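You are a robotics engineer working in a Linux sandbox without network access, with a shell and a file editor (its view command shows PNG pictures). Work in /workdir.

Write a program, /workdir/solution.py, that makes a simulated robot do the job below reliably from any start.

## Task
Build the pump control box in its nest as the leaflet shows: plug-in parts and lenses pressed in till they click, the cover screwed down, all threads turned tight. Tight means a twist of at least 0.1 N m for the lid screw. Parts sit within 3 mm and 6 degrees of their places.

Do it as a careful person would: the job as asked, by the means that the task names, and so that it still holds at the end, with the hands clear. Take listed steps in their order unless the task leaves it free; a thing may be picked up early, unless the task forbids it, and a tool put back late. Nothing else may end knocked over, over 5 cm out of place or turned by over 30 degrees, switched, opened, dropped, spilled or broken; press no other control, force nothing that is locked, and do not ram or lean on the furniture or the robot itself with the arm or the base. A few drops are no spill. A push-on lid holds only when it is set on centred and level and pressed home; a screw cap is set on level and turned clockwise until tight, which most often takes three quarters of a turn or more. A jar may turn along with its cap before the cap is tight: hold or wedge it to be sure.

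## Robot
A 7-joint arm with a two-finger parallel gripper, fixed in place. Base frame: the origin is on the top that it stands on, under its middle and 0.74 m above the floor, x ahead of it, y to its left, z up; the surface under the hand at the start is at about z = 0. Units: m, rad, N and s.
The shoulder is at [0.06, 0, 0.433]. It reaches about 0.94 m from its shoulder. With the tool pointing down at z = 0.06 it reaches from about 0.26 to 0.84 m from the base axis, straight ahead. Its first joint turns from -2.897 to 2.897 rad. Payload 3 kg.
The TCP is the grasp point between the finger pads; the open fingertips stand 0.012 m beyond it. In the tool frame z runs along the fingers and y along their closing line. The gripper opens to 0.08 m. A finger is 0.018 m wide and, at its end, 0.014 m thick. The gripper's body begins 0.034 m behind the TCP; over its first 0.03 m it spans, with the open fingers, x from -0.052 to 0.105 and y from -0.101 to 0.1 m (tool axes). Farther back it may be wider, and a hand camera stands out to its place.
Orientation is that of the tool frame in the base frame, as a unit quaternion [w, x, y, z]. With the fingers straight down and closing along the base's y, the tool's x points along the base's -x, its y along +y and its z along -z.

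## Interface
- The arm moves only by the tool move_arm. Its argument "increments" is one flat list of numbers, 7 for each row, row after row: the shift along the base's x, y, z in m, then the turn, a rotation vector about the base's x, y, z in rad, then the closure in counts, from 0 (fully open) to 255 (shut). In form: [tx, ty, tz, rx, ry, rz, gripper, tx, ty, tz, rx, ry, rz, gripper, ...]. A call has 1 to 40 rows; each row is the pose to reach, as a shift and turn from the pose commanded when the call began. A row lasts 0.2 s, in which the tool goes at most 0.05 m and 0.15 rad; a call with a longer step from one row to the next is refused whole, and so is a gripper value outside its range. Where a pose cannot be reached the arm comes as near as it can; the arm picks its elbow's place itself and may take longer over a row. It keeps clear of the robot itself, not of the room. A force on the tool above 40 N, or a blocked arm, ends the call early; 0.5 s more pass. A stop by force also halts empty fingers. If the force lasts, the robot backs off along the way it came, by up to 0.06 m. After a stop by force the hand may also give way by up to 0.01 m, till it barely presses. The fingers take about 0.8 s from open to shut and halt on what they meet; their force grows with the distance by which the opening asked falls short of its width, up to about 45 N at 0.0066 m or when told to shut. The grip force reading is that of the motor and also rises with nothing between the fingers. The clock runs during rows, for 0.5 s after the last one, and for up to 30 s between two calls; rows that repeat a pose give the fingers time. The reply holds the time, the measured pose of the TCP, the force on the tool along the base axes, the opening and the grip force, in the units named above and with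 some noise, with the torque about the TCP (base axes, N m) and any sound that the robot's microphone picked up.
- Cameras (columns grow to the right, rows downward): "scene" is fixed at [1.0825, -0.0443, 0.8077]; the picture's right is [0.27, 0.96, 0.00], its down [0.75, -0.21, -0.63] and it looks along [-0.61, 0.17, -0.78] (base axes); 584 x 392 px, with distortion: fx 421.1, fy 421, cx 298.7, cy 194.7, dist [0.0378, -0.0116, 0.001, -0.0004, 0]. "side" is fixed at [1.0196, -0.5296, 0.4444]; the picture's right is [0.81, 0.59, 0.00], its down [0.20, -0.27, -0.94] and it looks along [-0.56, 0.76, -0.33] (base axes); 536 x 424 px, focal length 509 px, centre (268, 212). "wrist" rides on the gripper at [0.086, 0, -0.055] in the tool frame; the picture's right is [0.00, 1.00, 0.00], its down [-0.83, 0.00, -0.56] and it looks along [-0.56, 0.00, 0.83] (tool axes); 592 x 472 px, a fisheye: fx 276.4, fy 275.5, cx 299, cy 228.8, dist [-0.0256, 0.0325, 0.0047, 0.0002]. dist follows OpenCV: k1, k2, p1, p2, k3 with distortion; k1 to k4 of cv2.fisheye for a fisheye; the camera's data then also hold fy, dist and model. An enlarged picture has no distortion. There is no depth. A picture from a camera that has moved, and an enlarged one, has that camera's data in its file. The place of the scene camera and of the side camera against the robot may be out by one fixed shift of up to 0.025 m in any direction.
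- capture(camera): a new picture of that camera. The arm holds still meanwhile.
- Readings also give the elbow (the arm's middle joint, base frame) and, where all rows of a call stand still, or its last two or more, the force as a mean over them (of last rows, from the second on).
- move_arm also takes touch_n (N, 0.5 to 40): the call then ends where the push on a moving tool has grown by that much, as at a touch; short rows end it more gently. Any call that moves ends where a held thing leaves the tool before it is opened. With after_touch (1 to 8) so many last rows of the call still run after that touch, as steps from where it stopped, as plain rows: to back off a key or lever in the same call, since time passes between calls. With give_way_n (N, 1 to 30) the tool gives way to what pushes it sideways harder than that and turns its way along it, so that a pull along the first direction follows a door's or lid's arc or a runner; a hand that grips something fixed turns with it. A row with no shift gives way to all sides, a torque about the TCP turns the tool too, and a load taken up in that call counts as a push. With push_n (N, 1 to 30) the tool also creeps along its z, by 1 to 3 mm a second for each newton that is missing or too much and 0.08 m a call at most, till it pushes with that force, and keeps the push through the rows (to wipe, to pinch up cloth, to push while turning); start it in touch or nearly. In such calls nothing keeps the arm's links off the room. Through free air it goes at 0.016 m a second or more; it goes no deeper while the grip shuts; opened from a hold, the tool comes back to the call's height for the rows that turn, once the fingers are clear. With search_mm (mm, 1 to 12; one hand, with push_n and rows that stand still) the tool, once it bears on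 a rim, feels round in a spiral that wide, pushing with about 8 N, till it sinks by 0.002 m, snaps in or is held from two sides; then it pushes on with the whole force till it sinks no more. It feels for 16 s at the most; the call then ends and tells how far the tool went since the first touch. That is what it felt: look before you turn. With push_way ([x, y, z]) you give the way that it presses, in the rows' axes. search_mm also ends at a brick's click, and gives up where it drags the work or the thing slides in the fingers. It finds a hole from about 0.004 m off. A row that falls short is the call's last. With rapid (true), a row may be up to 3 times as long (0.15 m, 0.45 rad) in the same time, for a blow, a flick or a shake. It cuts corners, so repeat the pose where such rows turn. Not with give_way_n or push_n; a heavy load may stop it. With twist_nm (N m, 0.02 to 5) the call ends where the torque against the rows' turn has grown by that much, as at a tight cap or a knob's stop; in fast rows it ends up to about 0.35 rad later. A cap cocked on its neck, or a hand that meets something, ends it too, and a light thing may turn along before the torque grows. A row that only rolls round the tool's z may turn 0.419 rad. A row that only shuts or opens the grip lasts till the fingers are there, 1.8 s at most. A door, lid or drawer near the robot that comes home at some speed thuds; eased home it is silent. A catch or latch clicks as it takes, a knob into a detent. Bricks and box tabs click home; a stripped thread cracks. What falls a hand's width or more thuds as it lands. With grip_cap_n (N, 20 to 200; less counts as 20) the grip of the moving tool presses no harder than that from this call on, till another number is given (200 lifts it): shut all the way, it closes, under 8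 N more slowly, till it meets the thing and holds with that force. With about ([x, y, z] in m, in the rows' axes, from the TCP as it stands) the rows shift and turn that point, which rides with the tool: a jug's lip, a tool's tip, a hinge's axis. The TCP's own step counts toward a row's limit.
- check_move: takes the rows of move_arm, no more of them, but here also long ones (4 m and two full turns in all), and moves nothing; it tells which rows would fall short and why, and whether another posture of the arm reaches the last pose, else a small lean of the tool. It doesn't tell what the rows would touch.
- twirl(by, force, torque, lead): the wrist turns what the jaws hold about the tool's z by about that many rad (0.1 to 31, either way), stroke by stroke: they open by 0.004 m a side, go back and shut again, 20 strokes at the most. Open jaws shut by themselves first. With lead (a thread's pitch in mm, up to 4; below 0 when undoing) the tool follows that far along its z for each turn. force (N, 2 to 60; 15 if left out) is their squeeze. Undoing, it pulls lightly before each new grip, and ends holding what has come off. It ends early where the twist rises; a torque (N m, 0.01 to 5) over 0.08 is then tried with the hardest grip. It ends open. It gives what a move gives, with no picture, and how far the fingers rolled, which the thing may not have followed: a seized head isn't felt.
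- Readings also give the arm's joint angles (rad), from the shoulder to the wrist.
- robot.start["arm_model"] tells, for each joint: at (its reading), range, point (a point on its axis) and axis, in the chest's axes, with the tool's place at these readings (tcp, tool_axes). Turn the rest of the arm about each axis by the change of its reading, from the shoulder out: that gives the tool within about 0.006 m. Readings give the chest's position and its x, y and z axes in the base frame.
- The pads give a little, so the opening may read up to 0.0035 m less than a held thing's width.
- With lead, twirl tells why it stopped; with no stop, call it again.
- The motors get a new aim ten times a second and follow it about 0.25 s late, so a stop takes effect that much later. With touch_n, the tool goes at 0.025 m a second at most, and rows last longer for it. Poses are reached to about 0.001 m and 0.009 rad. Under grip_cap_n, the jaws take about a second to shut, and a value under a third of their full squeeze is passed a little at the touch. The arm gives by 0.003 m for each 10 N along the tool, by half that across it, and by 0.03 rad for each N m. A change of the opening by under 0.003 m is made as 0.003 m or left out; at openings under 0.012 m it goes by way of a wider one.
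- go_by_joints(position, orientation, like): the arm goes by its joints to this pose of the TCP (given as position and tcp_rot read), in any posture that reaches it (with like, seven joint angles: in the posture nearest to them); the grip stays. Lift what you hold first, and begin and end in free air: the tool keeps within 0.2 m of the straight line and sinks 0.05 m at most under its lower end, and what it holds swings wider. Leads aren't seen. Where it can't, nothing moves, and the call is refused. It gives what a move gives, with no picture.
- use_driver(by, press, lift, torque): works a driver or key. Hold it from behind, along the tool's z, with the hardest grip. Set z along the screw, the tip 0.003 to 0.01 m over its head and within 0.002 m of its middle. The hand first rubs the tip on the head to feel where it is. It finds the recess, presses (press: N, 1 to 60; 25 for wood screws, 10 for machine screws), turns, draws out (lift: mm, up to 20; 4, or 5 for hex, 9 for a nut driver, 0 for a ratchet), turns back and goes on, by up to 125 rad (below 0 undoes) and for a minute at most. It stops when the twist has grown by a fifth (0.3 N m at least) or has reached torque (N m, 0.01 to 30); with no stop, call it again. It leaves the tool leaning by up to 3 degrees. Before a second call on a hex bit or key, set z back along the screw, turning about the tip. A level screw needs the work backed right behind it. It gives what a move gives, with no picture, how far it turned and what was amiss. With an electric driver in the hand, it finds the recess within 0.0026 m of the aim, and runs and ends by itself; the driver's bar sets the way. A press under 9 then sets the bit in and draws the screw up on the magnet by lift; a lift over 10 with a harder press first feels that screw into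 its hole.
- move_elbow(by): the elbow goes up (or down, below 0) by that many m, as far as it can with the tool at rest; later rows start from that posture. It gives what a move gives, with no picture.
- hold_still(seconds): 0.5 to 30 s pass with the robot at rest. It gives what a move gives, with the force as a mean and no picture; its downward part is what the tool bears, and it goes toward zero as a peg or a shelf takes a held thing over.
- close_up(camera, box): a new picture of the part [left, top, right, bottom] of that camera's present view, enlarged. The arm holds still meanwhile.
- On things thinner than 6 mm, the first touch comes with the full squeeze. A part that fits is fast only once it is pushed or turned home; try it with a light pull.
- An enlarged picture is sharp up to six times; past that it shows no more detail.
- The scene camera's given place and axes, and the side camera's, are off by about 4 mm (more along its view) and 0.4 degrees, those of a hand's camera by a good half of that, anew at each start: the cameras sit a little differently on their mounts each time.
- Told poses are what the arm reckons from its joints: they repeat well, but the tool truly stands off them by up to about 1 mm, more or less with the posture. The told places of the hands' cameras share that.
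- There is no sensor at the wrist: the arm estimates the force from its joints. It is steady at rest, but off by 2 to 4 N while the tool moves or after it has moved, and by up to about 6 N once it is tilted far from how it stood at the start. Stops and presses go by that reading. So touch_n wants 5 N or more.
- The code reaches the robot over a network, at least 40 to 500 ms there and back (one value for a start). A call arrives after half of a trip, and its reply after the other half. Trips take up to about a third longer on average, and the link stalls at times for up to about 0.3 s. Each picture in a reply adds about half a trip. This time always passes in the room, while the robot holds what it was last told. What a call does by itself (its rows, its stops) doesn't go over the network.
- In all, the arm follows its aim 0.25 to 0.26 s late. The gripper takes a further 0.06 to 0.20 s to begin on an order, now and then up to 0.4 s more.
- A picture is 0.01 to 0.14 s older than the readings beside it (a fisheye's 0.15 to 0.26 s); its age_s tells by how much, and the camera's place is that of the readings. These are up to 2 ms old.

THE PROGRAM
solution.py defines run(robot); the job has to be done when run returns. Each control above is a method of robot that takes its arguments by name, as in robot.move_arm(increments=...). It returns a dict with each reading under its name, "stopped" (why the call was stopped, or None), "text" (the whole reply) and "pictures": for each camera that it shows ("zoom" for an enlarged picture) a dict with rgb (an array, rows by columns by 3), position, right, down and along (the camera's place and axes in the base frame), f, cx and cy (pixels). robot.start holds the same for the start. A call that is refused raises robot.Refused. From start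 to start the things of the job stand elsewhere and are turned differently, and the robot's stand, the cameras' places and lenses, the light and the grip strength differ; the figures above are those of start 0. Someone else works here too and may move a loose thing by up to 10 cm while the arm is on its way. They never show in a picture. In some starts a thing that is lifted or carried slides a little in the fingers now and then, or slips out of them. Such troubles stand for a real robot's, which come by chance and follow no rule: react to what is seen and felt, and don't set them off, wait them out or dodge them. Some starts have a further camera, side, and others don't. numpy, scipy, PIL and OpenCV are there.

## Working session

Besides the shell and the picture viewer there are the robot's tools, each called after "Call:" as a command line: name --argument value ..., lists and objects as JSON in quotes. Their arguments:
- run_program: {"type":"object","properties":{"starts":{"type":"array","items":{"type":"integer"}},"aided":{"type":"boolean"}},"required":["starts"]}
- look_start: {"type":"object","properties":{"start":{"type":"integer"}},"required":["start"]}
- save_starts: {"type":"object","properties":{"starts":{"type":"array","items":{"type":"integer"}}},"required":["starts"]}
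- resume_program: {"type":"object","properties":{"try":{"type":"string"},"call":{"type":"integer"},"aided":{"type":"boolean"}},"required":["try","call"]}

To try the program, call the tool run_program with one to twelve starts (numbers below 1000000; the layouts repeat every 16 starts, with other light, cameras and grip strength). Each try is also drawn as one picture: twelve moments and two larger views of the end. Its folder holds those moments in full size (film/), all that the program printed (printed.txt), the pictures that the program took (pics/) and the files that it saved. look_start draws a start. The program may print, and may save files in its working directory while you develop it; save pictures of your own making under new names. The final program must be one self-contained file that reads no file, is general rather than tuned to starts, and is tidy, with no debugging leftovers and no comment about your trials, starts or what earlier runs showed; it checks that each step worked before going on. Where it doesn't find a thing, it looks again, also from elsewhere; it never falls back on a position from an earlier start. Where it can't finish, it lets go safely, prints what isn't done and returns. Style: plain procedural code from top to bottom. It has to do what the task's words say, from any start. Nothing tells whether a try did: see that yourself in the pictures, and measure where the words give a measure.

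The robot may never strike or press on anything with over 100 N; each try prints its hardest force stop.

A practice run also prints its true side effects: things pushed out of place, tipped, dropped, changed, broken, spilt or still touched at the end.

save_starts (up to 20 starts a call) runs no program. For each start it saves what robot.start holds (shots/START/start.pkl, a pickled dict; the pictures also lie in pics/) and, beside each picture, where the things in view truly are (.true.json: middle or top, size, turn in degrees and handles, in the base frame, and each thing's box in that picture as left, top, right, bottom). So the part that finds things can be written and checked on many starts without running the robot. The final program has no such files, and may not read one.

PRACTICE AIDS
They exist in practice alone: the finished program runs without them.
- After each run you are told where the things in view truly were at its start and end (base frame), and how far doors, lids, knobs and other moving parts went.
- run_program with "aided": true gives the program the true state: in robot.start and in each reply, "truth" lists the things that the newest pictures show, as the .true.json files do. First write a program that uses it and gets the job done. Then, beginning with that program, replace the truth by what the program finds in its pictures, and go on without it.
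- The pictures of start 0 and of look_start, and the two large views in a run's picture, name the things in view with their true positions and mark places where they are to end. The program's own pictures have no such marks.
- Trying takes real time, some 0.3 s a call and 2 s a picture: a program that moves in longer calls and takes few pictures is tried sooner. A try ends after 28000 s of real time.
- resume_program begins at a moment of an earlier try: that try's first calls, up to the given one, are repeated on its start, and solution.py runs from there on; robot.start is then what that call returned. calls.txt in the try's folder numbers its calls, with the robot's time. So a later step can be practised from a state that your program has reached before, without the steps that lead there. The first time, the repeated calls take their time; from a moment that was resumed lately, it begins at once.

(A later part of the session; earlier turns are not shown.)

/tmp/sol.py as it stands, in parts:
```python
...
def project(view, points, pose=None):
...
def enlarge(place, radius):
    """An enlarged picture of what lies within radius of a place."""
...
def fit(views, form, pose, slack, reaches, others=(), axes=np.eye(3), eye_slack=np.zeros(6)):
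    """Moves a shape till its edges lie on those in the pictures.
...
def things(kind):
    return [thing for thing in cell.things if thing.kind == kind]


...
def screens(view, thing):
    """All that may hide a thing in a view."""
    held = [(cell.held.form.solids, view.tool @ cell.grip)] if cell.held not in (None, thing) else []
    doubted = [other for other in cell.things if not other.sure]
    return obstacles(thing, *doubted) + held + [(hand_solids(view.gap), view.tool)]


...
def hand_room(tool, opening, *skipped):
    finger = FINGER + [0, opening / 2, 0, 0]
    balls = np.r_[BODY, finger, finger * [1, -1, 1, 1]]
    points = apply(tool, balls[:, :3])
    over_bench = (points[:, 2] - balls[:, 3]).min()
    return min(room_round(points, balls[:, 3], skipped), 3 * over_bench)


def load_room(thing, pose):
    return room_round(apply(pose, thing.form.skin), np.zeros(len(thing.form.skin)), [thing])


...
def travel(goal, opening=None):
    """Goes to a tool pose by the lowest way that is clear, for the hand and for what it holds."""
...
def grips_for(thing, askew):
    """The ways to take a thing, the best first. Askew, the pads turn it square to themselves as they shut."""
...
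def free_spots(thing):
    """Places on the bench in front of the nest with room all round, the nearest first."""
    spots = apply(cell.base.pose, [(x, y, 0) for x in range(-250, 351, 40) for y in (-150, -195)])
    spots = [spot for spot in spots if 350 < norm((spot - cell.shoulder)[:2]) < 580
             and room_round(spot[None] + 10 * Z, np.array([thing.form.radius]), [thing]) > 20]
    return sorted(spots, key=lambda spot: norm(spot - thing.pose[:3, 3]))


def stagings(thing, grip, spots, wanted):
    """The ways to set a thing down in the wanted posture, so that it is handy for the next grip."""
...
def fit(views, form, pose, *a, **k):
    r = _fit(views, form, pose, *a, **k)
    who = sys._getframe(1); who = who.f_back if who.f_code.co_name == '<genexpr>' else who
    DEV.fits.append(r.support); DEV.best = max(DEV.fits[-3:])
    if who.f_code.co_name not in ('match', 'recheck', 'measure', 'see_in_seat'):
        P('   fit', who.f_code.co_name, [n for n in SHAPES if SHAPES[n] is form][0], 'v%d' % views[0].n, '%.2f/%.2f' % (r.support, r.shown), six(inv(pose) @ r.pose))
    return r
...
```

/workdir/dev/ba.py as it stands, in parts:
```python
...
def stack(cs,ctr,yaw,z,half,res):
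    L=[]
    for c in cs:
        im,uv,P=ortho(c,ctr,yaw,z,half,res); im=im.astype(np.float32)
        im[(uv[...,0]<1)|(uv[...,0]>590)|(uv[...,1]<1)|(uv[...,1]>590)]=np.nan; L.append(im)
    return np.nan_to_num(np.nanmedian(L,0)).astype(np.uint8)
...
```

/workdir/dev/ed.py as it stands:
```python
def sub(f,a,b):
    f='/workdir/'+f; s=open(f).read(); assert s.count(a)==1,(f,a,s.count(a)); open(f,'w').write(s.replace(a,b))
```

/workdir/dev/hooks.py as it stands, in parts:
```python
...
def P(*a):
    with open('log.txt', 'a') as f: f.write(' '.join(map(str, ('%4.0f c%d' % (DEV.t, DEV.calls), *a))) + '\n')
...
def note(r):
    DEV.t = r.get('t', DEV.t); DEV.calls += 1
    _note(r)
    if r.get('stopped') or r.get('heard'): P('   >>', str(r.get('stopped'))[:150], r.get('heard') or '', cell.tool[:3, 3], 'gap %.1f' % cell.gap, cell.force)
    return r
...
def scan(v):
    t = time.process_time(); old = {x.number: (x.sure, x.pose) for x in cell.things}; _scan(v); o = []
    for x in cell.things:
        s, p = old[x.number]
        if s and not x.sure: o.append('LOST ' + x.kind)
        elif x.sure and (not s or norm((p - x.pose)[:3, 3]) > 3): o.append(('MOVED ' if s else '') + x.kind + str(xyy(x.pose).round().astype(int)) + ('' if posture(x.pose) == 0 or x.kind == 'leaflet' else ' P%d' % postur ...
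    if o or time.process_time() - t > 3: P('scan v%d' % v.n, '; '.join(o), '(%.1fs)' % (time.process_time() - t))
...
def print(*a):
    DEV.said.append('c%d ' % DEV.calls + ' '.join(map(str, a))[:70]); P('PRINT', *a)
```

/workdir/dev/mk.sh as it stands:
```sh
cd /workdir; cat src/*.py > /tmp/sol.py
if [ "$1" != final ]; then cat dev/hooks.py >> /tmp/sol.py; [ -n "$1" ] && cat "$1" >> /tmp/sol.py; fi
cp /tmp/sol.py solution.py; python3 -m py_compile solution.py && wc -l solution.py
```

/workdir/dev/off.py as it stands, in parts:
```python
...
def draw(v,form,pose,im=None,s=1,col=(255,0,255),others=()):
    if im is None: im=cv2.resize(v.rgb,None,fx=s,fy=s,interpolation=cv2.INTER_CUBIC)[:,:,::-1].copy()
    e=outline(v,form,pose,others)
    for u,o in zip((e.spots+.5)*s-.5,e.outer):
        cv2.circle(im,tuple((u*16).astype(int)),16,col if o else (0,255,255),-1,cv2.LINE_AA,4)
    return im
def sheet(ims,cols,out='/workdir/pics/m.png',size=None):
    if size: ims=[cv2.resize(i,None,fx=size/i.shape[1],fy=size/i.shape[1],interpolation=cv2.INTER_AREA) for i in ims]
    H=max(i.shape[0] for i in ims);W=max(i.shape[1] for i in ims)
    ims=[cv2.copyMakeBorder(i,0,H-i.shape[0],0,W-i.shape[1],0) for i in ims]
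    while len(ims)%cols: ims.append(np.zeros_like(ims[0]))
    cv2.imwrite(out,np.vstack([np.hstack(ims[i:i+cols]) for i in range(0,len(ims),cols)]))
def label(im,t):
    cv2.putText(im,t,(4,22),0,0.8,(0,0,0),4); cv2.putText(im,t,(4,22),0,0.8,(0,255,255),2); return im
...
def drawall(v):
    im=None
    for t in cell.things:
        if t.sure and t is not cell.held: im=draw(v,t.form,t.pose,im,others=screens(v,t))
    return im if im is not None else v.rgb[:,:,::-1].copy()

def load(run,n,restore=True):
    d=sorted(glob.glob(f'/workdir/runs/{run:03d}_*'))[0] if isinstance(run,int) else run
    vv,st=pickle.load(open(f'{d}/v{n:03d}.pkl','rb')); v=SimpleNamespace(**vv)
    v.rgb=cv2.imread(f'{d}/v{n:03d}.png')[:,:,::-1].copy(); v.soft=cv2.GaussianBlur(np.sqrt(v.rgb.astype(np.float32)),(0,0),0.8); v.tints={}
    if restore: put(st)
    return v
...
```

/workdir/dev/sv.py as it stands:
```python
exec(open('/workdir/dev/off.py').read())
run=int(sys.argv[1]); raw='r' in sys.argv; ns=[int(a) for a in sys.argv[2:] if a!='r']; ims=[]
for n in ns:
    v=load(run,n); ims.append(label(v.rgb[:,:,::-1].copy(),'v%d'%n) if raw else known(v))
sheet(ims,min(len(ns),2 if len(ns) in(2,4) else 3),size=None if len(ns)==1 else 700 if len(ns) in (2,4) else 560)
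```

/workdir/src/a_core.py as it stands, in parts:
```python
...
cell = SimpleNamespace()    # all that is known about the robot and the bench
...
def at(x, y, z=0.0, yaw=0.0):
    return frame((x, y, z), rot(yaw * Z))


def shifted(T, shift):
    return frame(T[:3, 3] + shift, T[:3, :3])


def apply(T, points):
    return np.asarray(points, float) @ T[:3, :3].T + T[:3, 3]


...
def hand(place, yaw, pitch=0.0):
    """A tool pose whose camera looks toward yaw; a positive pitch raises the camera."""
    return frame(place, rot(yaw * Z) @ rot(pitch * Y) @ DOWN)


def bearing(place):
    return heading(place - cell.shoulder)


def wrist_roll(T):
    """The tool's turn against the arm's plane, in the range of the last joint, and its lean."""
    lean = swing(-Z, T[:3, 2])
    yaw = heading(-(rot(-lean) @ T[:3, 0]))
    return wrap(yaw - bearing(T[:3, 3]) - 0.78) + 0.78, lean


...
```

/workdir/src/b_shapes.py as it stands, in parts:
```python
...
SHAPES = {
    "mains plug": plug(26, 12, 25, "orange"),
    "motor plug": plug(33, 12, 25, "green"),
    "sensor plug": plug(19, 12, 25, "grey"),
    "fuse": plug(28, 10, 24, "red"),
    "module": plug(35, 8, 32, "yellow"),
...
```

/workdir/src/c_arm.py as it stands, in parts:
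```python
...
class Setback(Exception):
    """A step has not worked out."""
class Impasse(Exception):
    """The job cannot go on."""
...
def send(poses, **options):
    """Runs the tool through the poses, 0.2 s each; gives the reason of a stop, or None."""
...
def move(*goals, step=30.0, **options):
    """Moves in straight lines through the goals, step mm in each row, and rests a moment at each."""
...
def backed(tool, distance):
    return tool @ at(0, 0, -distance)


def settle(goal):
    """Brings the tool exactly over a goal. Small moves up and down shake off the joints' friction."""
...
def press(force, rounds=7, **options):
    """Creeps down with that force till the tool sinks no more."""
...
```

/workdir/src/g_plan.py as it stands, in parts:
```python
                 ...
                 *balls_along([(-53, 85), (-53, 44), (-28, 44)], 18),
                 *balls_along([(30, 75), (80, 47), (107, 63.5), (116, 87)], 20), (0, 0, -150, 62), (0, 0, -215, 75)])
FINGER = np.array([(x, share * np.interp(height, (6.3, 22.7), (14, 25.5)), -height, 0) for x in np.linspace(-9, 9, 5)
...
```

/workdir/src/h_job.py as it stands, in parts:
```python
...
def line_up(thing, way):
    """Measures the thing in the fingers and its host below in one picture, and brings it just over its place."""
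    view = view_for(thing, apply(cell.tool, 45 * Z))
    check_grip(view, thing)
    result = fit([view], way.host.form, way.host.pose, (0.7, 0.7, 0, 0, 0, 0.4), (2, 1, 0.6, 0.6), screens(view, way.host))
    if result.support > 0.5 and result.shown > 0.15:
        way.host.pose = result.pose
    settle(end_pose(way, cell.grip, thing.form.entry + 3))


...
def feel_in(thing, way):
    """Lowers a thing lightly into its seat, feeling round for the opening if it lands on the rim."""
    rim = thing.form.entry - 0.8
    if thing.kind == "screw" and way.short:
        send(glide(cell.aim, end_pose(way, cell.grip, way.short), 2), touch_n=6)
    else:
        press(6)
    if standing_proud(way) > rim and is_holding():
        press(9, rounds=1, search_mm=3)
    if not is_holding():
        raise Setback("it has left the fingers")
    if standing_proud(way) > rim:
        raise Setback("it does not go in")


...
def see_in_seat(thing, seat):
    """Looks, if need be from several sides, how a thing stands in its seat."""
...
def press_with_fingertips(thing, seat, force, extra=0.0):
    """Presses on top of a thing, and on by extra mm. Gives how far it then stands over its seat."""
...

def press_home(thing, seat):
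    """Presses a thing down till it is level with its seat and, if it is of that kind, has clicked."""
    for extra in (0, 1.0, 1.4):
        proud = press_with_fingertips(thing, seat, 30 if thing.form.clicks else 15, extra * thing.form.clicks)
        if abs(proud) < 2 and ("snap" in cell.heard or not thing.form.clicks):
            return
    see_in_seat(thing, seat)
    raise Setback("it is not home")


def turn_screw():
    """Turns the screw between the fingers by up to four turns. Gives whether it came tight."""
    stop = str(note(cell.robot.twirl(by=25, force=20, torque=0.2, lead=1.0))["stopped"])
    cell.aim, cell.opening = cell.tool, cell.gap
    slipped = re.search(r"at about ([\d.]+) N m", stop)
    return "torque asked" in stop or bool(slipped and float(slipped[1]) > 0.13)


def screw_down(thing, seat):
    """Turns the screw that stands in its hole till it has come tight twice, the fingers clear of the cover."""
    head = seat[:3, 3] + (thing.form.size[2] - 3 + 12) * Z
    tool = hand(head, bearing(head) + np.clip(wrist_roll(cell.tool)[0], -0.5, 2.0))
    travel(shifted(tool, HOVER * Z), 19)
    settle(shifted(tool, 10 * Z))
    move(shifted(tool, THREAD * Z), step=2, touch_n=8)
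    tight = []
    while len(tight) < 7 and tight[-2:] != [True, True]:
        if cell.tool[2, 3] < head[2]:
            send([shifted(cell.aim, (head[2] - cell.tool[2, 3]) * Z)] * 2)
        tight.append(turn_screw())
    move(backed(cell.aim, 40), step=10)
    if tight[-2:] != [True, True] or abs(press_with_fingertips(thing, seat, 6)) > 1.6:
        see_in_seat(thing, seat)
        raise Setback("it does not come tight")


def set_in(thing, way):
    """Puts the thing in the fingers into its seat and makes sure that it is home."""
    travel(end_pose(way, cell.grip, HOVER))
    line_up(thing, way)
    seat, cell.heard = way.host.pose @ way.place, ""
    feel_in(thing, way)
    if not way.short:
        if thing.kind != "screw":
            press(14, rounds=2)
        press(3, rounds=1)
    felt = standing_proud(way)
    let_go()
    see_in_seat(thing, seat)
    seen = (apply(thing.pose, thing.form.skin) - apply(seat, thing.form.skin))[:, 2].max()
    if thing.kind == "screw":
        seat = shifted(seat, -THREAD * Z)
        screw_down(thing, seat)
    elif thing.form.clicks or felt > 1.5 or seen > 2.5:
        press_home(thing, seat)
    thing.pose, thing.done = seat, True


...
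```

```bash
cd /workdir; grep -i "twirl\|rolled" runs/013_start7/printed.txt | cut -c1-620; grep -n twirl runs/013_start7/calls.txt; grep -n -B3 -A6 twirl runs/013_start7/solution.py | cut -c1-200 | head -40; python3 dev/sv.py 24 427 437 452 417
```

```text
twirl    t=275 p [535.9 264.8  87.4] dp None dr None F [0.0, 0.1, 0.7] T [-0.07, -0.01, 0.06] gap 0.0176 0.1   {'mean force': [-0.07, 0.23, 0.62], 'stops so far': '1, the hardest at 40 N', 'fingers rolled': 17.628, 'strokes': 7}
twirl    t=344 p [535.5 265.   86.7] dp None dr None F [-0.1, 0.4, -0.4] T [-0.15, 0.0, 0.12] gap 0.017 0.1 STOP it turns too hard, or the strokes slip, at about 0.19 N m {'mean force': [-0.13, 0.44, -0.36], 'stops so far': '1, the hardest at 40 N', 'fingers rolled': 9.931, 'strokes': 8}
twirl    t=429 p [364.6 265.1  90.5] dp None dr None F [-0.6, 0.7, -0.5] T [-0.18, 0.01, 0.14] gap 0.0172 0.0   {'mean force': [-0.89, 0.74, -0.67], 'stops so far': '1, the hardest at 40 N', 'fingers rolled': 8.5, 'strokes': 9}
twirl    t=498 p [363.5 263.8  86.1] dp None dr None F [-0.6, 0.7, 0.1] T [-0.22, -0.05, 0.09] gap 0.0169 0.0   {'mean force': [-0.7, 0.77, 0.13], 'stops so far': '1, the hardest at 40 N', 'fingers rolled': 18.5, 'strokes': 7}
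twirl    t=525 p [363.4 265.1  86.8] dp None dr None F [-0.4, 0.0, 1.1] T [-0.27, -0.1, 0.19] gap 0.0176 0.1 STOP the twist at the wrist rose to the torque asked for {'mean force': [-0.45, -0.03, 1.0], 'stops so far': '1, the hardest at 40 N', 'fingers rolled': 1.763, 'strokes': 3}
164:164 274.8 s twirl
166:166 343.6 s twirl
188:188 429.2 s twirl
190:190 497.9 s twirl
192:192 525.2 s twirl
126-        mv(T+mm(0,0,20)); mv(T+mm(0,0,3),tag='above'); settle(T+mm(0,0,3)); zoom(f'sab{k}',S['p']-mm(0,0,25),0.025)
127-        mv(hold=15,push_n=5,tag='push'); zoom(f'sin{k}',S['p']-mm(0,0,15),0.025)
128-        for i in range(5):
129:            r=note(robot.twirl(by=25,force=20,torque=0.2,lead=1.0)); show('twirl',r); sync()
130-            zoom(f'stw{k}_{i}',S['p']-mm(0,0,15),0.025)
131-            if r['stopped']: break
132-        S['g']=G(0.022); mv(S['p']+mm(0,0,50)); mv(R=down(0))
133-        zoom(f'sdone{k}',BX+mm(hx,0,76),0.02)
```

View /workdir/pics/m.png

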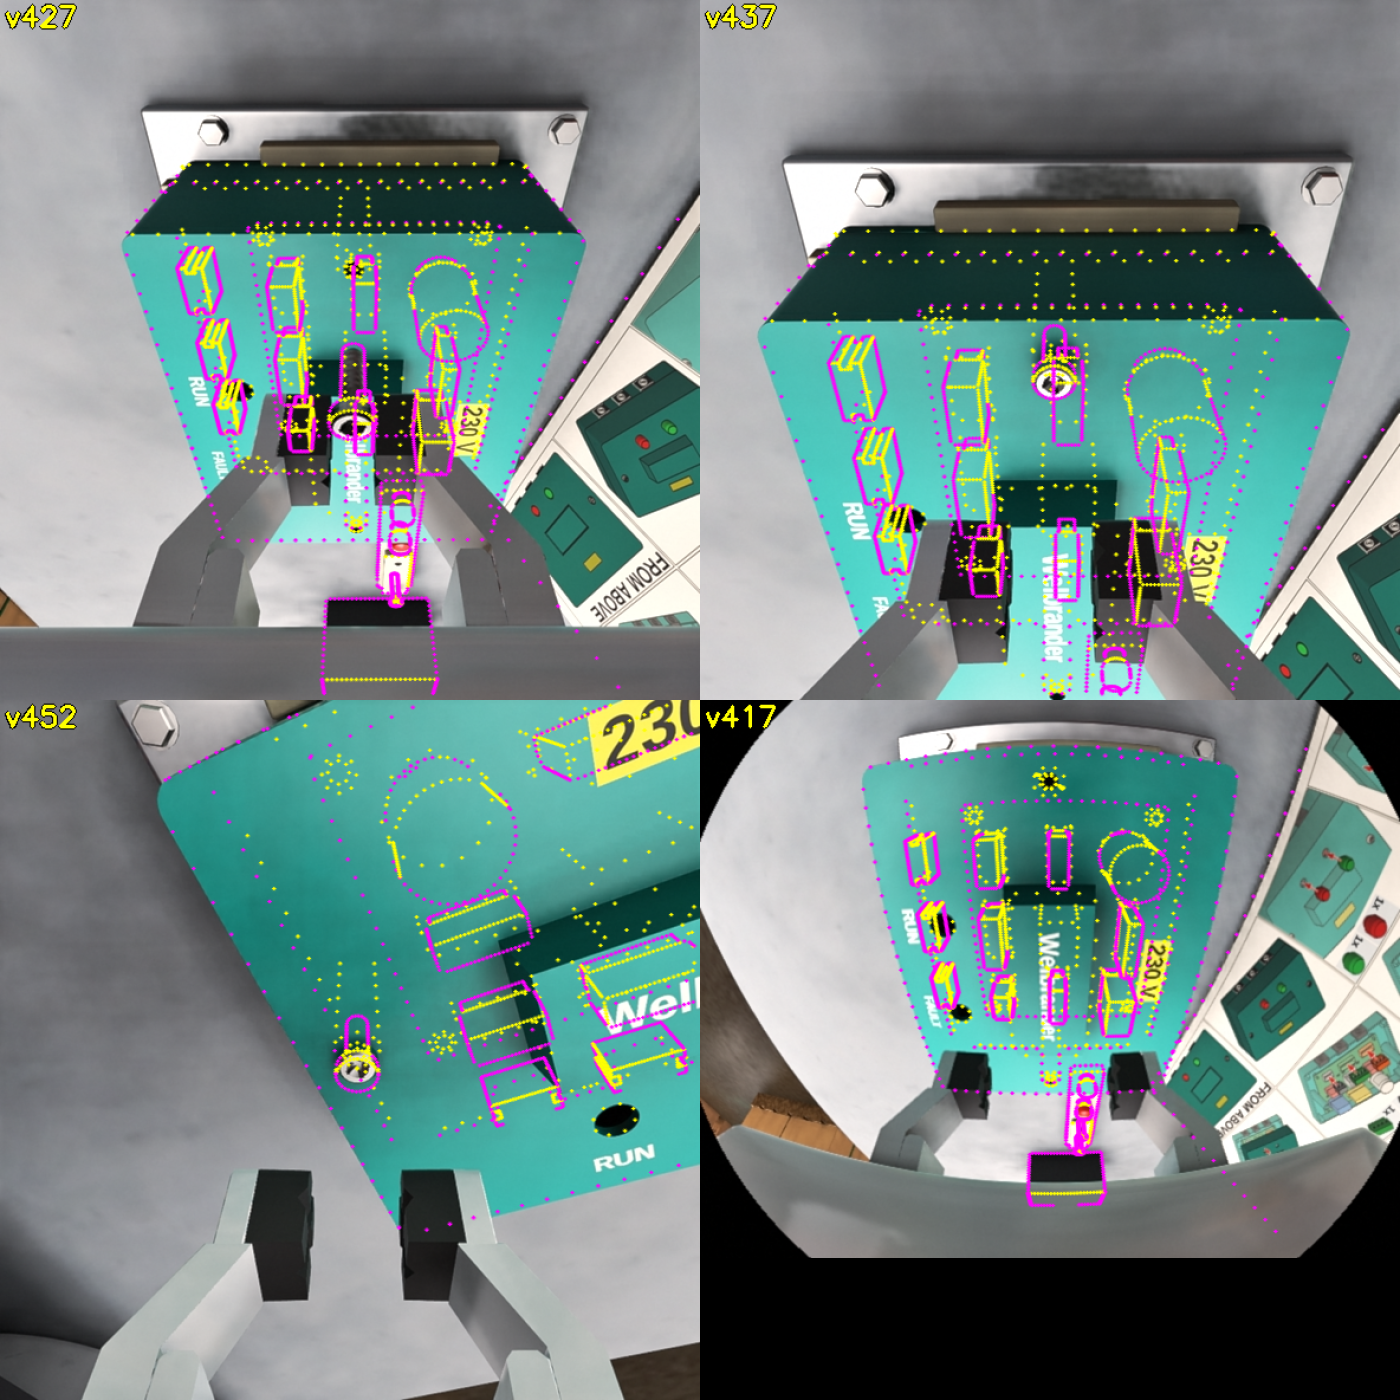

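```bash
cd /workdir; python3 - <<'E'
exec(open('dev/ed.py').read())
s=open('src/h_job.py').read()
def cut(s,a,b,new):
    i=s.index(a); j=s.index(b,i); return s[:i]+new+s[j:]
s=cut(s,'def press_home','def set_in','''def press_home(thing, seat):
    """Presses a thing down till it is level with its seat and, if it is of that kind, has clicked.

    Gives the seat at the height that was felt.
    """
    for extra in (0, 1.0, 1.4):
        proud = press_with_fingertips(thing, seat, 30 if thing.form.clicks else 15, extra * thing.form.clicks)
        if abs(proud) < 2.2 and ("snap" in cell.heard or not thing.form.clicks):
            return shifted(seat, proud * Z)
    see_in_seat(thing, seat)
    raise Setback("it is not home")


def turn_screw(floor):
    """Turns the screw between the fingers, following it down to the floor height. Gives whether it came tight."""
    room = cell.tool[2, 3] - floor
    if room < -0.3:
        send([shifted(cell.aim, -room * Z)] * 2)
    turns, lead = (min(room, 4), 1.0) if room > 0.8 else (4, 0.1)
    stop = str(note(cell.robot.twirl(by=float(2 * np.pi * turns), force=35, torque=0.2, lead=lead))["stopped"])
    cell.aim, cell.opening = cell.tool, cell.gap
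    slipped = re.search(r"at about ([\\d.]+) N m", stop)
    return "torque asked" in stop or bool(slipped and float(slipped[1]) > 0.13)


def screw_down(thing, seat):
    """Turns the screw that stands in its hole till it is tight, the fingertips staying clear of the cover."""
    head = seat[:3, 3] + (thing.form.size[2] - 3.2 + 12) * Z
    tool = hand(head, bearing(head) + np.clip(wrist_roll(cell.tool)[0], -0.5, 2.0))
    travel(shifted(tool, 40 * Z), 19)
    settle(shifted(tool, 10 * Z))
    move(shifted(tool, 2.5 * Z), step=2, touch_n=8)
    tight = any(turn_screw(head[2]) for _ in range(7))
    move(backed(cell.aim, 40), step=10)
    if not tight or abs(press_with_fingertips(thing, seat, 6)) > 1.3:
        see_in_seat(thing, seat)
        raise Setback("it does not come tight")


''')
s=s.replace('''    elif thing.form.clicks or felt > 1.5 or seen > 2.5:
        press_home(thing, seat)''','''    elif thing.kind != "grommet" or felt > 1.5 or seen > 2.5:
        seat = press_home(thing, seat)''')
s=s.replace("if result.support > 0.5 and result.shown > 0.15:","if result.support > 0.35 and result.shown > 0.15:")
open('src/h_job.py','w').write(s)
sub('dev/hooks.py',"    if r.get('stopped') or r.get('heard'):","    if 'fingers rolled' in r: P('   twirl', r['fingers rolled'], r.get('strokes'), cell.tool[:3, 3], cell.force)\n    if r.get('stopped') or r.get('heard'):")
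E
python3 dev/res.py 22 392
```

```text
1515 solution.py
022_start2
```

Call:
resume_program --try "022_start2" --call 392

```text
start 2: the program ran to its end; ended at 1160 s after 105 calls; force stops 0; side effects: none; picture: runs/025_start2/film.png
truly, at the start (base frame, m): cable grommet middle [0.401, 0.135, 0.009], turned -35.0 degrees; cable grommet middle [0.255, 0.172, 0.009], turned 11.0 degrees; cable grommet middle [0.191, 0.127, 0.009], turned -12.0 degrees; control board middle [0.232, 0.275, 0.014], turned 0.0 degrees; control box cover middle [0.008, 0.404, 0.029], turned 12.0 degrees; mains plug middle [0.611, 0.164, 0.013], turned -24.0 degrees; motor plug middle [0.668, 0.192, 0.013], turned 26.0 degrees; sensor plug middle [0.628, 0.05, 0.013], turned -16.0 degrees; fuse carrier middle [0.684, 0.123, 0.012], turned 16.0 degrees; fuse carrier middle [0.844, 0.099, 0.012], turned 18.0 degrees; motor relay middle [0.607, 0.252, 0.018], turned -11.0 degrees; program module middle [0.614, 0.124, 0.016], turned 9.0 degrees; plug-in capacitor middle [0.76, 0.23, 0.022], turned -16.0 degrees; green lamp lens middle [0.625, 0.3, 0.014], turned 0.0 degrees; red lamp lens middle [0.67, 0.3, 0.014], turned 0.0 degrees; lid screw middle [0.715, 0.3, 0.016], turned 0.0 degrees
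truly, at the end (base frame, m): cable grommet middle [0.404, 0.19, 0.023], turned 0.0 degrees; cable grommet middle [0.45, 0.19, 0.023], turned 0.0 degrees; cable grommet middle [0.496, 0.19, 0.023], turned 180.0 degrees; control board middle [0.45, 0.273, 0.034], turned 0.0 degrees; control box cover middle [0.45, 0.265, 0.061], turned 0.0 degrees; mains plug middle [0.404, 0.233, 0.035], turned 0.0 degrees; motor plug middle [0.45, 0.233, 0.035], turned 0.0 degrees; sensor plug middle [0.496, 0.233, 0.036], turned 0.0 degrees; fuse carrier middle [0.496, 0.269, 0.035], turned 0.0 degrees; fuse carrier middle [0.404, 0.269, 0.036], turned 0.0 degrees; motor relay middle [0.497, 0.307, 0.041], turned 0.0 degrees; program module middle [0.45, 0.309, 0.038], turned -1.0 degrees; plug-in capacitor middle [0.404, 0.306, 0.044], turned 10.0 degrees; green lamp lens middle [0.625, 0.3, 0.014], turned 0.0 degrees; red lamp lens middle [0.67, 0.3, 0.014], turned 0.0 degrees; lid screw middle [0.364, 0.265, 0.066], turned -1.0 degrees
real 729 it | c497 screw: there is no room to take it | c497 screw: there is no room to take it | c497 screw: there is no room to take it | c497 screw: there is no room to take it | c497 screw: there is no room to take it | c497 screw: there is no room to take it | c497 screw: there is no room to take it | c497 screw: there is no room to take it | c497 screw: there is no room to take it | c497 screw: there is no room to take it | c497 Stopped: the screw cannot be built in. Not built in: screw, green lens
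```

```bash
cd /workdir; cut -c1-190 runs/025_start2/log.txt | grep -v "no room\|grip none" | sed -n 8,70p
```

```text
 759 c409 feel_in proud 1.3 
 761 c410 press 14 [449.2 265.3  89. ] F [-3.4 -0.3  9.3] 
 769 c416 see_in_seat v415 0.79 [-0.3  0.1  1.4  0.1  0.3 -0.2] 
 777 c420 press 6 [449.6 264.8 102.4] F [-2.8 -1.9  7.3] 
 780 c421 press 15 [449.7 264.8 102.3] F [-4.4 -1.9 16.6] 
 784 c423 press_with_fingertips 0.5 
 784 c423 ==== screw real 90
 784 c423 choose_grip screw at [716.4 299.2   4.   -0.1] yaw -15 pitch 0 w 11 d 4 open 23 askew False final True short 0 
 788 c426 choose_grip screw at [714.4 300.2   4.    0.3] yaw -15 pitch 0 w 11 d 4 open 23 askew False final True short 0 
 795 c430 take gap 9.6 
 801 c433 check_grip v432 kept 0.63 slid 0.71 [-0.3  0.3  0. ] [-0. -0. -0.]
 801 c433    fit line_up cover v432 0.61/0.64 [ 0.2  0.2  0.   0.   0.  -0.2]
 811 c438 press 6 [363.  264.8  90.2] F [-0.8 -1.8  4.5] 
 811 c438 feel_in proud -0.2 
 818 c444 see_in_seat v443 0.85 [-0.2 -0.3 -1.4  0.  -0.  -0. ] 
 888 c451    twirl 17.593 7 [364.8 264.3  86.7] [-2.5 -0.6 -0.6]
 958 c453    twirl 10.838 8 [363.6 264.9  87.6] [-2.3 -0.3  0.6]
1023 c454    twirl 14.504 8 [364.7 265.5  87.7] [-1.  -1.3  1.2]
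1079 c455    twirl 7.156 7 [364.6 265.1  87.7] [-1.3 -2.3 -0.1]
1079 c455    >> it turns too hard, or the strokes slip, at about 0.19 N m  [364.6 265.1  87.7] gap 16.1 [-1.3 -2.3 -0.1]
1090 c460 press 6 [363.4 265.1  90.7] F [-2.6 -0.5  7.2] 
1091 c461 press_with_fingertips 0.3 
1091 c461 ==== screw real 671
1091 c461 choose_grip screw at [761.4 299.1   4.   -0.1] yaw -0 pitch -10 w 11 d 4 open 23 askew False final True short 4 
1096 c464 choose_grip screw at [759.3 300.1   4.   -0.1] yaw -0 pitch -10 w 11 d 4 open 23 askew False final True short 4 
1103 c468 take gap 9.6 
1107 c471 check_grip v470 kept 0.58 slid 0.93 [-5.2 -0.3  2. ] [ 0.  -8.6 -0. ]
1107 c471    fit line_up cover v470 0.59/0.42 [ 0.6 -0.4  0.   0.   0.   0. ]
1111 c473    >> stopped in row 6: the force on the tool changed by as much as was asked; the commanded pose now lies on the row's line, as far along as the tool got  [534.8 264.4 106.4] gap 
1111 c473 feel_in proud 14.3 
1139 c490 PRINT screw: it is not in its seat
1144 c494 scan v493  (4.0s)
1153 c497 scan v496 screw[614 241   3 145] P1 (1.2s)
1153 c497 PRINT Stopped: the screw cannot be built in. Not built in: screw, green lens, red lens.
1160 c498 END real 729
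```

```bash
cd /workdir; cat > /tmp/a.py <<'E'
exec(open('/workdir/dev/off.py').read())
ims=[]
for n in (470,493,496):
    v=load(25,n); 
    if n==470: im=draw(v,cell.held.form,v.tool@cell.grip)
    else: scan(v); im=drawall(v)
    ims.append(label(im,'v%d'%n))
sheet(ims,3)
t=[t for t in things('screw') if not t.done][0]; print(t.pose,t.loose,t.sure)
gs=grips_for(t,False); print(len(gs),len(free_spots(t)))
for g in gs[:40:3]: print(np.degrees(g.pitch),g.depth,[round(hand_room(backed(g.tool,b),g.span+7,t),1) for b in (0,12,30,55)],[round(load_room(t,backed(g.tool,b)@g.hold),1) for b in (20,38,55)],len(stagings(t,g,free_spots(t),1)))
E
python3 /tmp/a.py
```

```text
[[ -0.82  -0.07   0.57 613.61]
 [  0.57  -0.1    0.81 241.04]
 [  0.     0.99   0.12   2.92]
 [  0.     0.     0.     1.  ]] True True
16 11
0.0 11.206975811346867 [np.float64(-20.3), np.float64(-16.4), np.float64(1.6), np.float64(26.6)] [np.float64(24.5), 30.0, 30.0] 6
-10.0 11.206975811346867 [np.float64(-22.3), np.float64(-18.0), np.float64(-0.3), np.float64(24.4)] [np.float64(26.8), 30.0, 30.0] 6
20.0 11.206975811346867 [np.float64(-12.5), np.float64(-8.1), np.float64(2.2), np.float64(26.2)] [np.float64(19.2), np.float64(22.4), 30.0] 6
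20.0 7.206975811346867 [np.float64(-12.5), np.float64(-8.1), np.float64(2.2), np.float64(26.2)] [np.float64(19.2), np.float64(22.4), 30.0] 6
-28.0 11.206975811346867 [np.float64(-21.7), np.float64(-23.1), np.float64(-9.3), np.float64(8.3)] [30.0, 30.0, 30.0] 6
-28.0 7.206975811346867 [np.float64(-21.7), np.float64(-23.1), np.float64(-9.3), np.float64(8.3)] [30.0, 30.0, 30.0] 6
```

View /workdir/pics/m.png

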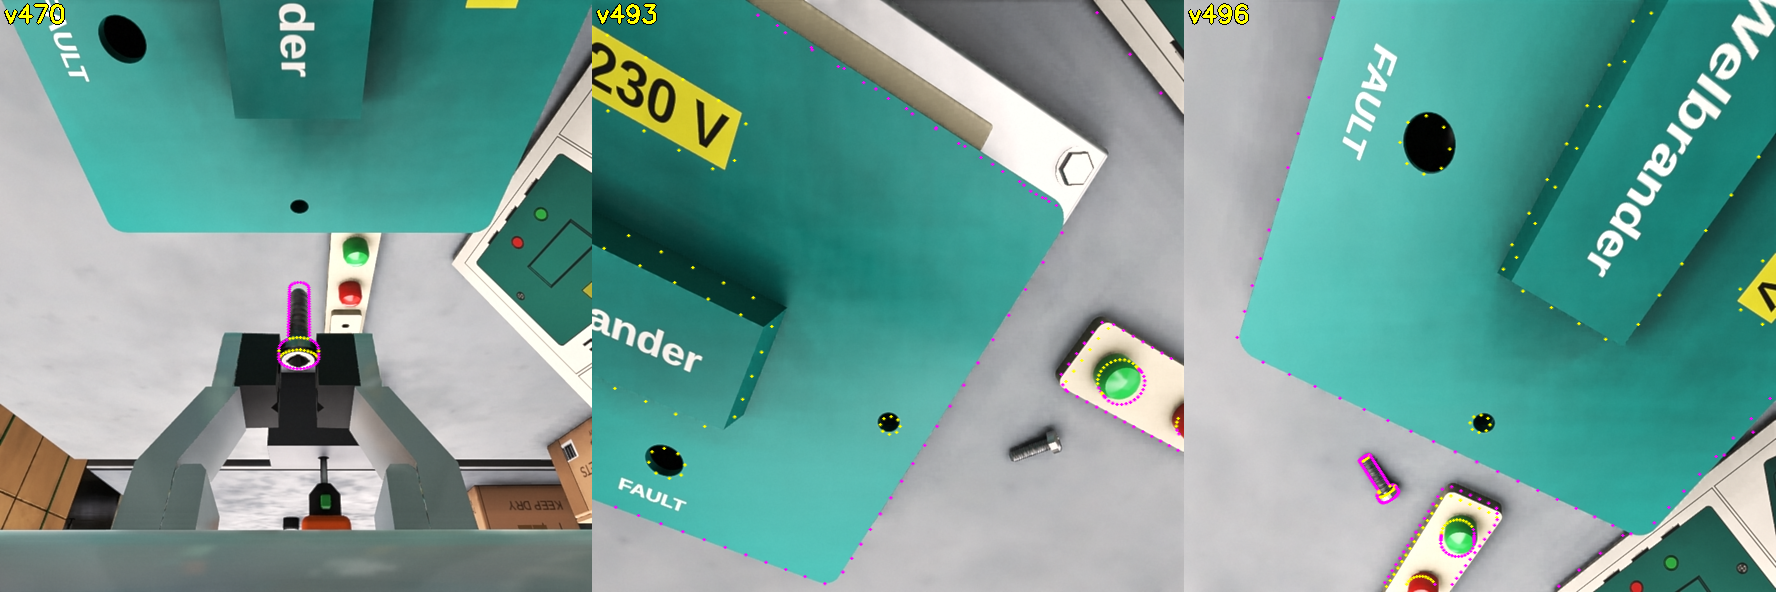

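```bash
cd /workdir; python3 - <<'E'
exec(open('dev/ed.py').read())
sub('src/g_plan.py','(0, 0, -215, 75)','(0, 0, -215, 62)')
sub('src/h_job.py','''    rim = thing.form.entry - 0.8
''','''    rim = way.short + 3 if thing.kind == "screw" else thing.form.entry - 0.8
''')
sub('src/h_job.py','''        press(9, rounds=1, search_mm=3)
''','''        press(9, rounds=1, search_mm=3)
''')
E
cat > /tmp/x1.py <<'E'
def screw_down(thing, seat):
    head = seat[:3, 3] + (thing.form.size[2] - 3.2 + 12) * Z
    first = thing.number % 2
    tool = hand(head, bearing(head) + 3.2)
    travel(shifted(tool, 40 * Z), 19)
    settle(shifted(tool, 10 * Z))
    move(shifted(tool, 1.5 * Z), step=2, touch_n=8)
    def raw(rows, **k):
        r = note(cell.robot.move_arm(increments=[float(x) for row in rows for x in row], **k)); return r
    for s in range(7):
        t0 = time.time(); r = raw([[0]*6+[255]], grip_cap_n=200); o = ['%.2f' % r['ft_torque'][2]]; g = cell.gap
        if s < 4:
            r = raw([[0,0,0,0,0,-0.4*k,255] for k in range(1,13)]); o.append('%.2f' % r['ft_torque'][2])
        else:
          for j in range(6):
            r = raw([[0,0,0,0,0,-0.2*k,255] for k in range(1,5)]); o.append('%.2f' % r['ft_torque'][2])
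        p = cell.tool[:3,3]; F = cell.force
        r = raw([[0]*6+[195]]); o.append('open %.2f' % r['ft_torque'][2])
        r = raw([[0,0,0,0,0,0.4*k,195] for k in range(1,13)]); o.append('back %.2f' % r['ft_torque'][2])
        P('stroke', s, g, *o, p, F, cell.tool[:3,3], 'real %.0f' % (time.time()-t0))
        if s == 1: raw([[0,0,-0.0012,0,0,0,195]]*2)
        cell.aim = cell.tool; cell.opening = 19
        enlarge(seat[:3,3]+24*Z, 15)
    for tq in (0.15, 0.15):
        r = note(cell.robot.twirl(by=6, force=35, torque=tq, lead=0.1)); P(r['text'][-400:]); enlarge(seat[:3,3]+24*Z, 15)
    cell.aim = cell.tool
    raise Impasse('done')
E
python3 dev/res.py 22 392 /tmp/x1.py
```

```text
1542 solution.py
022_start2
```

Call:
resume_program --try "022_start2" --call 392

```text
start 2: the program ran to its end; ended at 947 s after 123 calls; force stops 0; side effects: none; picture: runs/026_start2/film.png
truly, at the start (base frame, m): cable grommet middle [0.401, 0.135, 0.009], turned -35.0 degrees; cable grommet middle [0.255, 0.172, 0.009], turned 11.0 degrees; cable grommet middle [0.191, 0.127, 0.009], turned -12.0 degrees; control board middle [0.232, 0.275, 0.014], turned 0.0 degrees; control box cover middle [0.008, 0.404, 0.029], turned 12.0 degrees; mains plug middle [0.611, 0.164, 0.013], turned -24.0 degrees; motor plug middle [0.668, 0.192, 0.013], turned 26.0 degrees; sensor plug middle [0.628, 0.05, 0.013], turned -16.0 degrees; fuse carrier middle [0.684, 0.123, 0.012], turned 16.0 degrees; fuse carrier middle [0.844, 0.099, 0.012], turned 18.0 degrees; motor relay middle [0.607, 0.252, 0.018], turned -11.0 degrees; program module middle [0.614, 0.124, 0.016], turned 9.0 degrees; plug-in capacitor middle [0.76, 0.23, 0.022], turned -16.0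 degrees; green lamp lens middle [0.625, 0.3, 0.014], turned 0.0 degrees; red lamp lens middle [0.67, 0.3, 0.014], turned 0.0 degrees; lid screw middle [0.715, 0.3, 0.016], turned 0.0 degrees
truly, at the end (base frame, m): cable grommet middle [0.403, 0.19, 0.023], turned 0.0 degrees; cable grommet middle [0.449, 0.19, 0.023], turned 0.0 degrees; cable grommet middle [0.496, 0.19, 0.023], turned -180.0 degrees; control board middle [0.45, 0.273, 0.034], turned 0.0 degrees; control box cover middle [0.45, 0.265, 0.061], turned 0.0 degrees; mains plug middle [0.404, 0.233, 0.035], turned 0.0 degrees; motor plug middle [0.45, 0.233, 0.035], turned 0.0 degrees; sensor plug middle [0.496, 0.233, 0.036], turned 0.0 degrees; fuse carrier middle [0.496, 0.27, 0.035], turned 0.0 degrees; fuse carrier middle [0.404, 0.269, 0.036], turned 0.0 degrees; motor relay middle [0.497, 0.307, 0.041], turned 0.0 degrees; program module middle [0.45, 0.309, 0.038], turned 0.0 degrees; plug-in capacitor middle [0.404, 0.306, 0.044], turned 10.0 degrees; green lamp lens middle [0.625, 0.3, 0.014], turned 0.0 degrees; red lamp lens middle [0.67, 0.3, 0.014], turned 0.0 degrees; lid screw middle [0.364, 0.265, 0.066], turned 8.0 degrees
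real 350 c514 Stopped: done. Not built in: screw, screw, green lens, red lens.
```

```bash
cd /workdir; grep -A60 "stroke 0" runs/026_start2/log.txt | cut -c1-260; python3 - <<'E'
exec(open('/workdir/dev/off.py').read())
fs=sorted(glob.glob('runs/026*/v*.png'))[-9:]
sheet([label(cv2.imread(f),f[-7:-4]) for f in fs],5,size=330)
E
```

```text
 840 c454 stroke 0 9.6 0.24 0.24 open 0.35 back 0.18 [363.8 265.2  88.3] [ 0.3  0.4 -0.2] [363.  265.5  88.9] real 16
 850 c460 stroke 1 9.6 0.32 0.28 open 0.29 back 0.05 [363.9 264.6  88.1] [ 2.  -1.8 -0.2] [362.8 265.8  89. ] real 16
 860 c467 stroke 2 9.6 0.19 0.22 open 0.27 back 0.34 [363.6 264.9  87. ] [ 2.6 -1.4  0.4] [363.5 264.5  87.3] real 16
 870 c473 stroke 3 9.6 0.34 0.37 open 0.28 back 0.11 [363.8 264.5  86.7] [ 2.3 -0.6 -1. ] [362.7 265.2  87.6] real 17
 886 c484 stroke 4 9.6 0.12 0.31 0.21 0.20 0.23 0.14 0.22 open 0.15 back 0.39 [363.8 265.1  86.9] [-1.6 -0.1  0.3] [362.7 265.1  87.4] real 36
 902 c495 stroke 5 9.1 0.28 0.32 0.38 0.19 0.41 0.10 0.41 open 0.34 back 0.19 [363.3 265.7  87.8] [-1.1 -0.9  1.6] [363.5 264.4  87.6] real 32
 917 c506 stroke 6 9.1 0.14 0.07 0.36 0.39 0.25 0.24 0.11 open 0.17 back 0.29 [363.4 265.6  87.5] [-0.6 -0.4  1. ] [363.2 265.3  87.2] real 30
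 930 c509    twirl 0.157 2 [364.1 265.1  87.8] [-2.3 -0.1  0.5]
 930 c509    >> the twist at the wrist rose to the torque asked for  [364.1 265.1  87.8] gap 16.9 [-2.3 -0.1  0.5]
 930 c509 .1, 0.5]
mean force: [-2.38, -0.18, 0.51]
ft_torque: [-0.03, -0.3, 0.28]
finger_gap: 0.0169
grasp_force: 0.1
joint angles: [0.44, 0.499, 0.127, 2.576, -0.719, 0.091, -2.419]
elbow: [0.257, 0.1039, 0.6711]
chest position: [0.0, 0.0001, 0.4328]
chest axes: [[1.0, 0.0, 0.0], [0.0, 1.0, 0.0], [0.0, 0.0, 1.0]]
fingers rolled: 0.157
strokes: 2
stopped: the twist at the wrist rose to the torque asked for
 943 c512    twirl 0.035 2 [364.3 265.3  87.8] [-2.6 -1.9  0. ]
 943 c512    >> the twist at the wrist rose to the torque asked for  [364.3 265.3  87.8] gap 15.9 [-2.6 -1.9  0. ]
 943 c512 , 0.0]
mean force: [-2.65, -1.91, -0.09]
ft_torque: [0.24, -0.26, 0.15]
finger_gap: 0.0159
grasp_force: 0.0
joint angles: [0.445, 0.499, 0.124, 2.576, -0.716, 0.091, -2.372]
elbow: [0.2569, 0.105, 0.6709]
chest position: [0.0, 0.0001, 0.4328]
chest axes: [[1.0, 0.0, 0.0], [0.0, 1.0, 0.0], [0.0, 0.0, 1.0]]
fingers rolled: 0.035
strokes: 2
stopped: the twist at the wrist rose to the torque asked for
 944 c514 PRINT Stopped: done. Not built in: screw, screw, green lens, red lens.
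 947 c516 END real 350
```

View /workdir/pics/m.png

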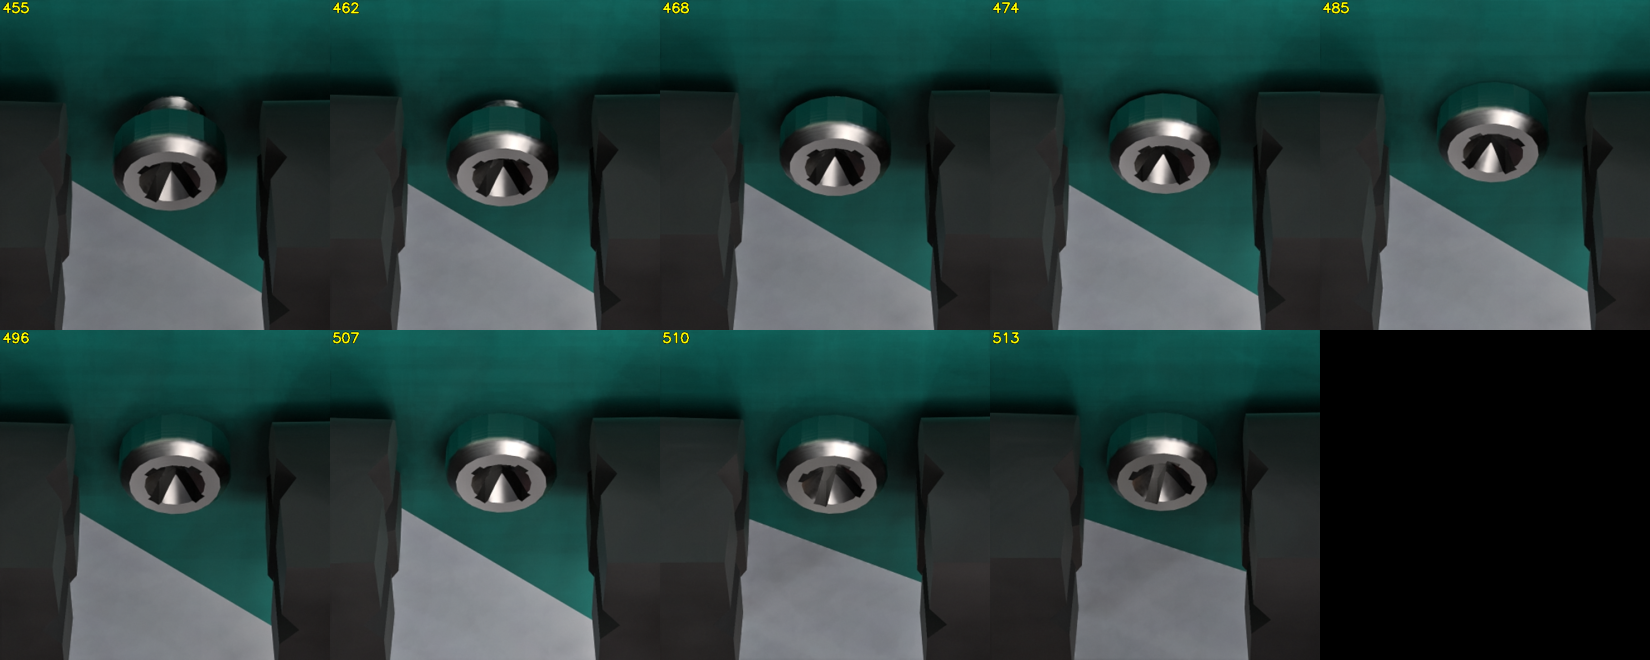

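```bash
cd /workdir; python3 - <<'E'
exec(open('/workdir/dev/off.py').read())
ns=[int(f[-7:-4]) for f in sorted(glob.glob('runs/026*/v*.png'))[-9:]]; ims=[]
for n in ns:
    v=load(26,n); r=fit([v],SHAPES['screw'],at(363.5,265,55.5),(1,1,2,0,0,0),(2,1.5,1,.6,.6),screens(v,things('screw')[0]))
    top=apply(r.pose,(0,0,24)); a,b=np.meshgrid(np.arange(-6,6,.04),np.arange(6,-6,-.04))
    im=cv2.remap(v.rgb,project(v,top+np.stack([a,b,0*a],-1)).astype(np.float32),None,cv2.INTER_CUBIC)[:,:,::-1].copy()
    for k in range(12): p=(150+135*np.cos(k*np.pi/6),150-135*np.sin(k*np.pi/6)); cv2.circle(im,(int(p[0]),int(p[1])),2,(0,255,255),-1)
    ims.append(label(im,'%d z%.1f'%(n,top[2])))
sheet(ims,5)
E
```

```text
(no output)
```

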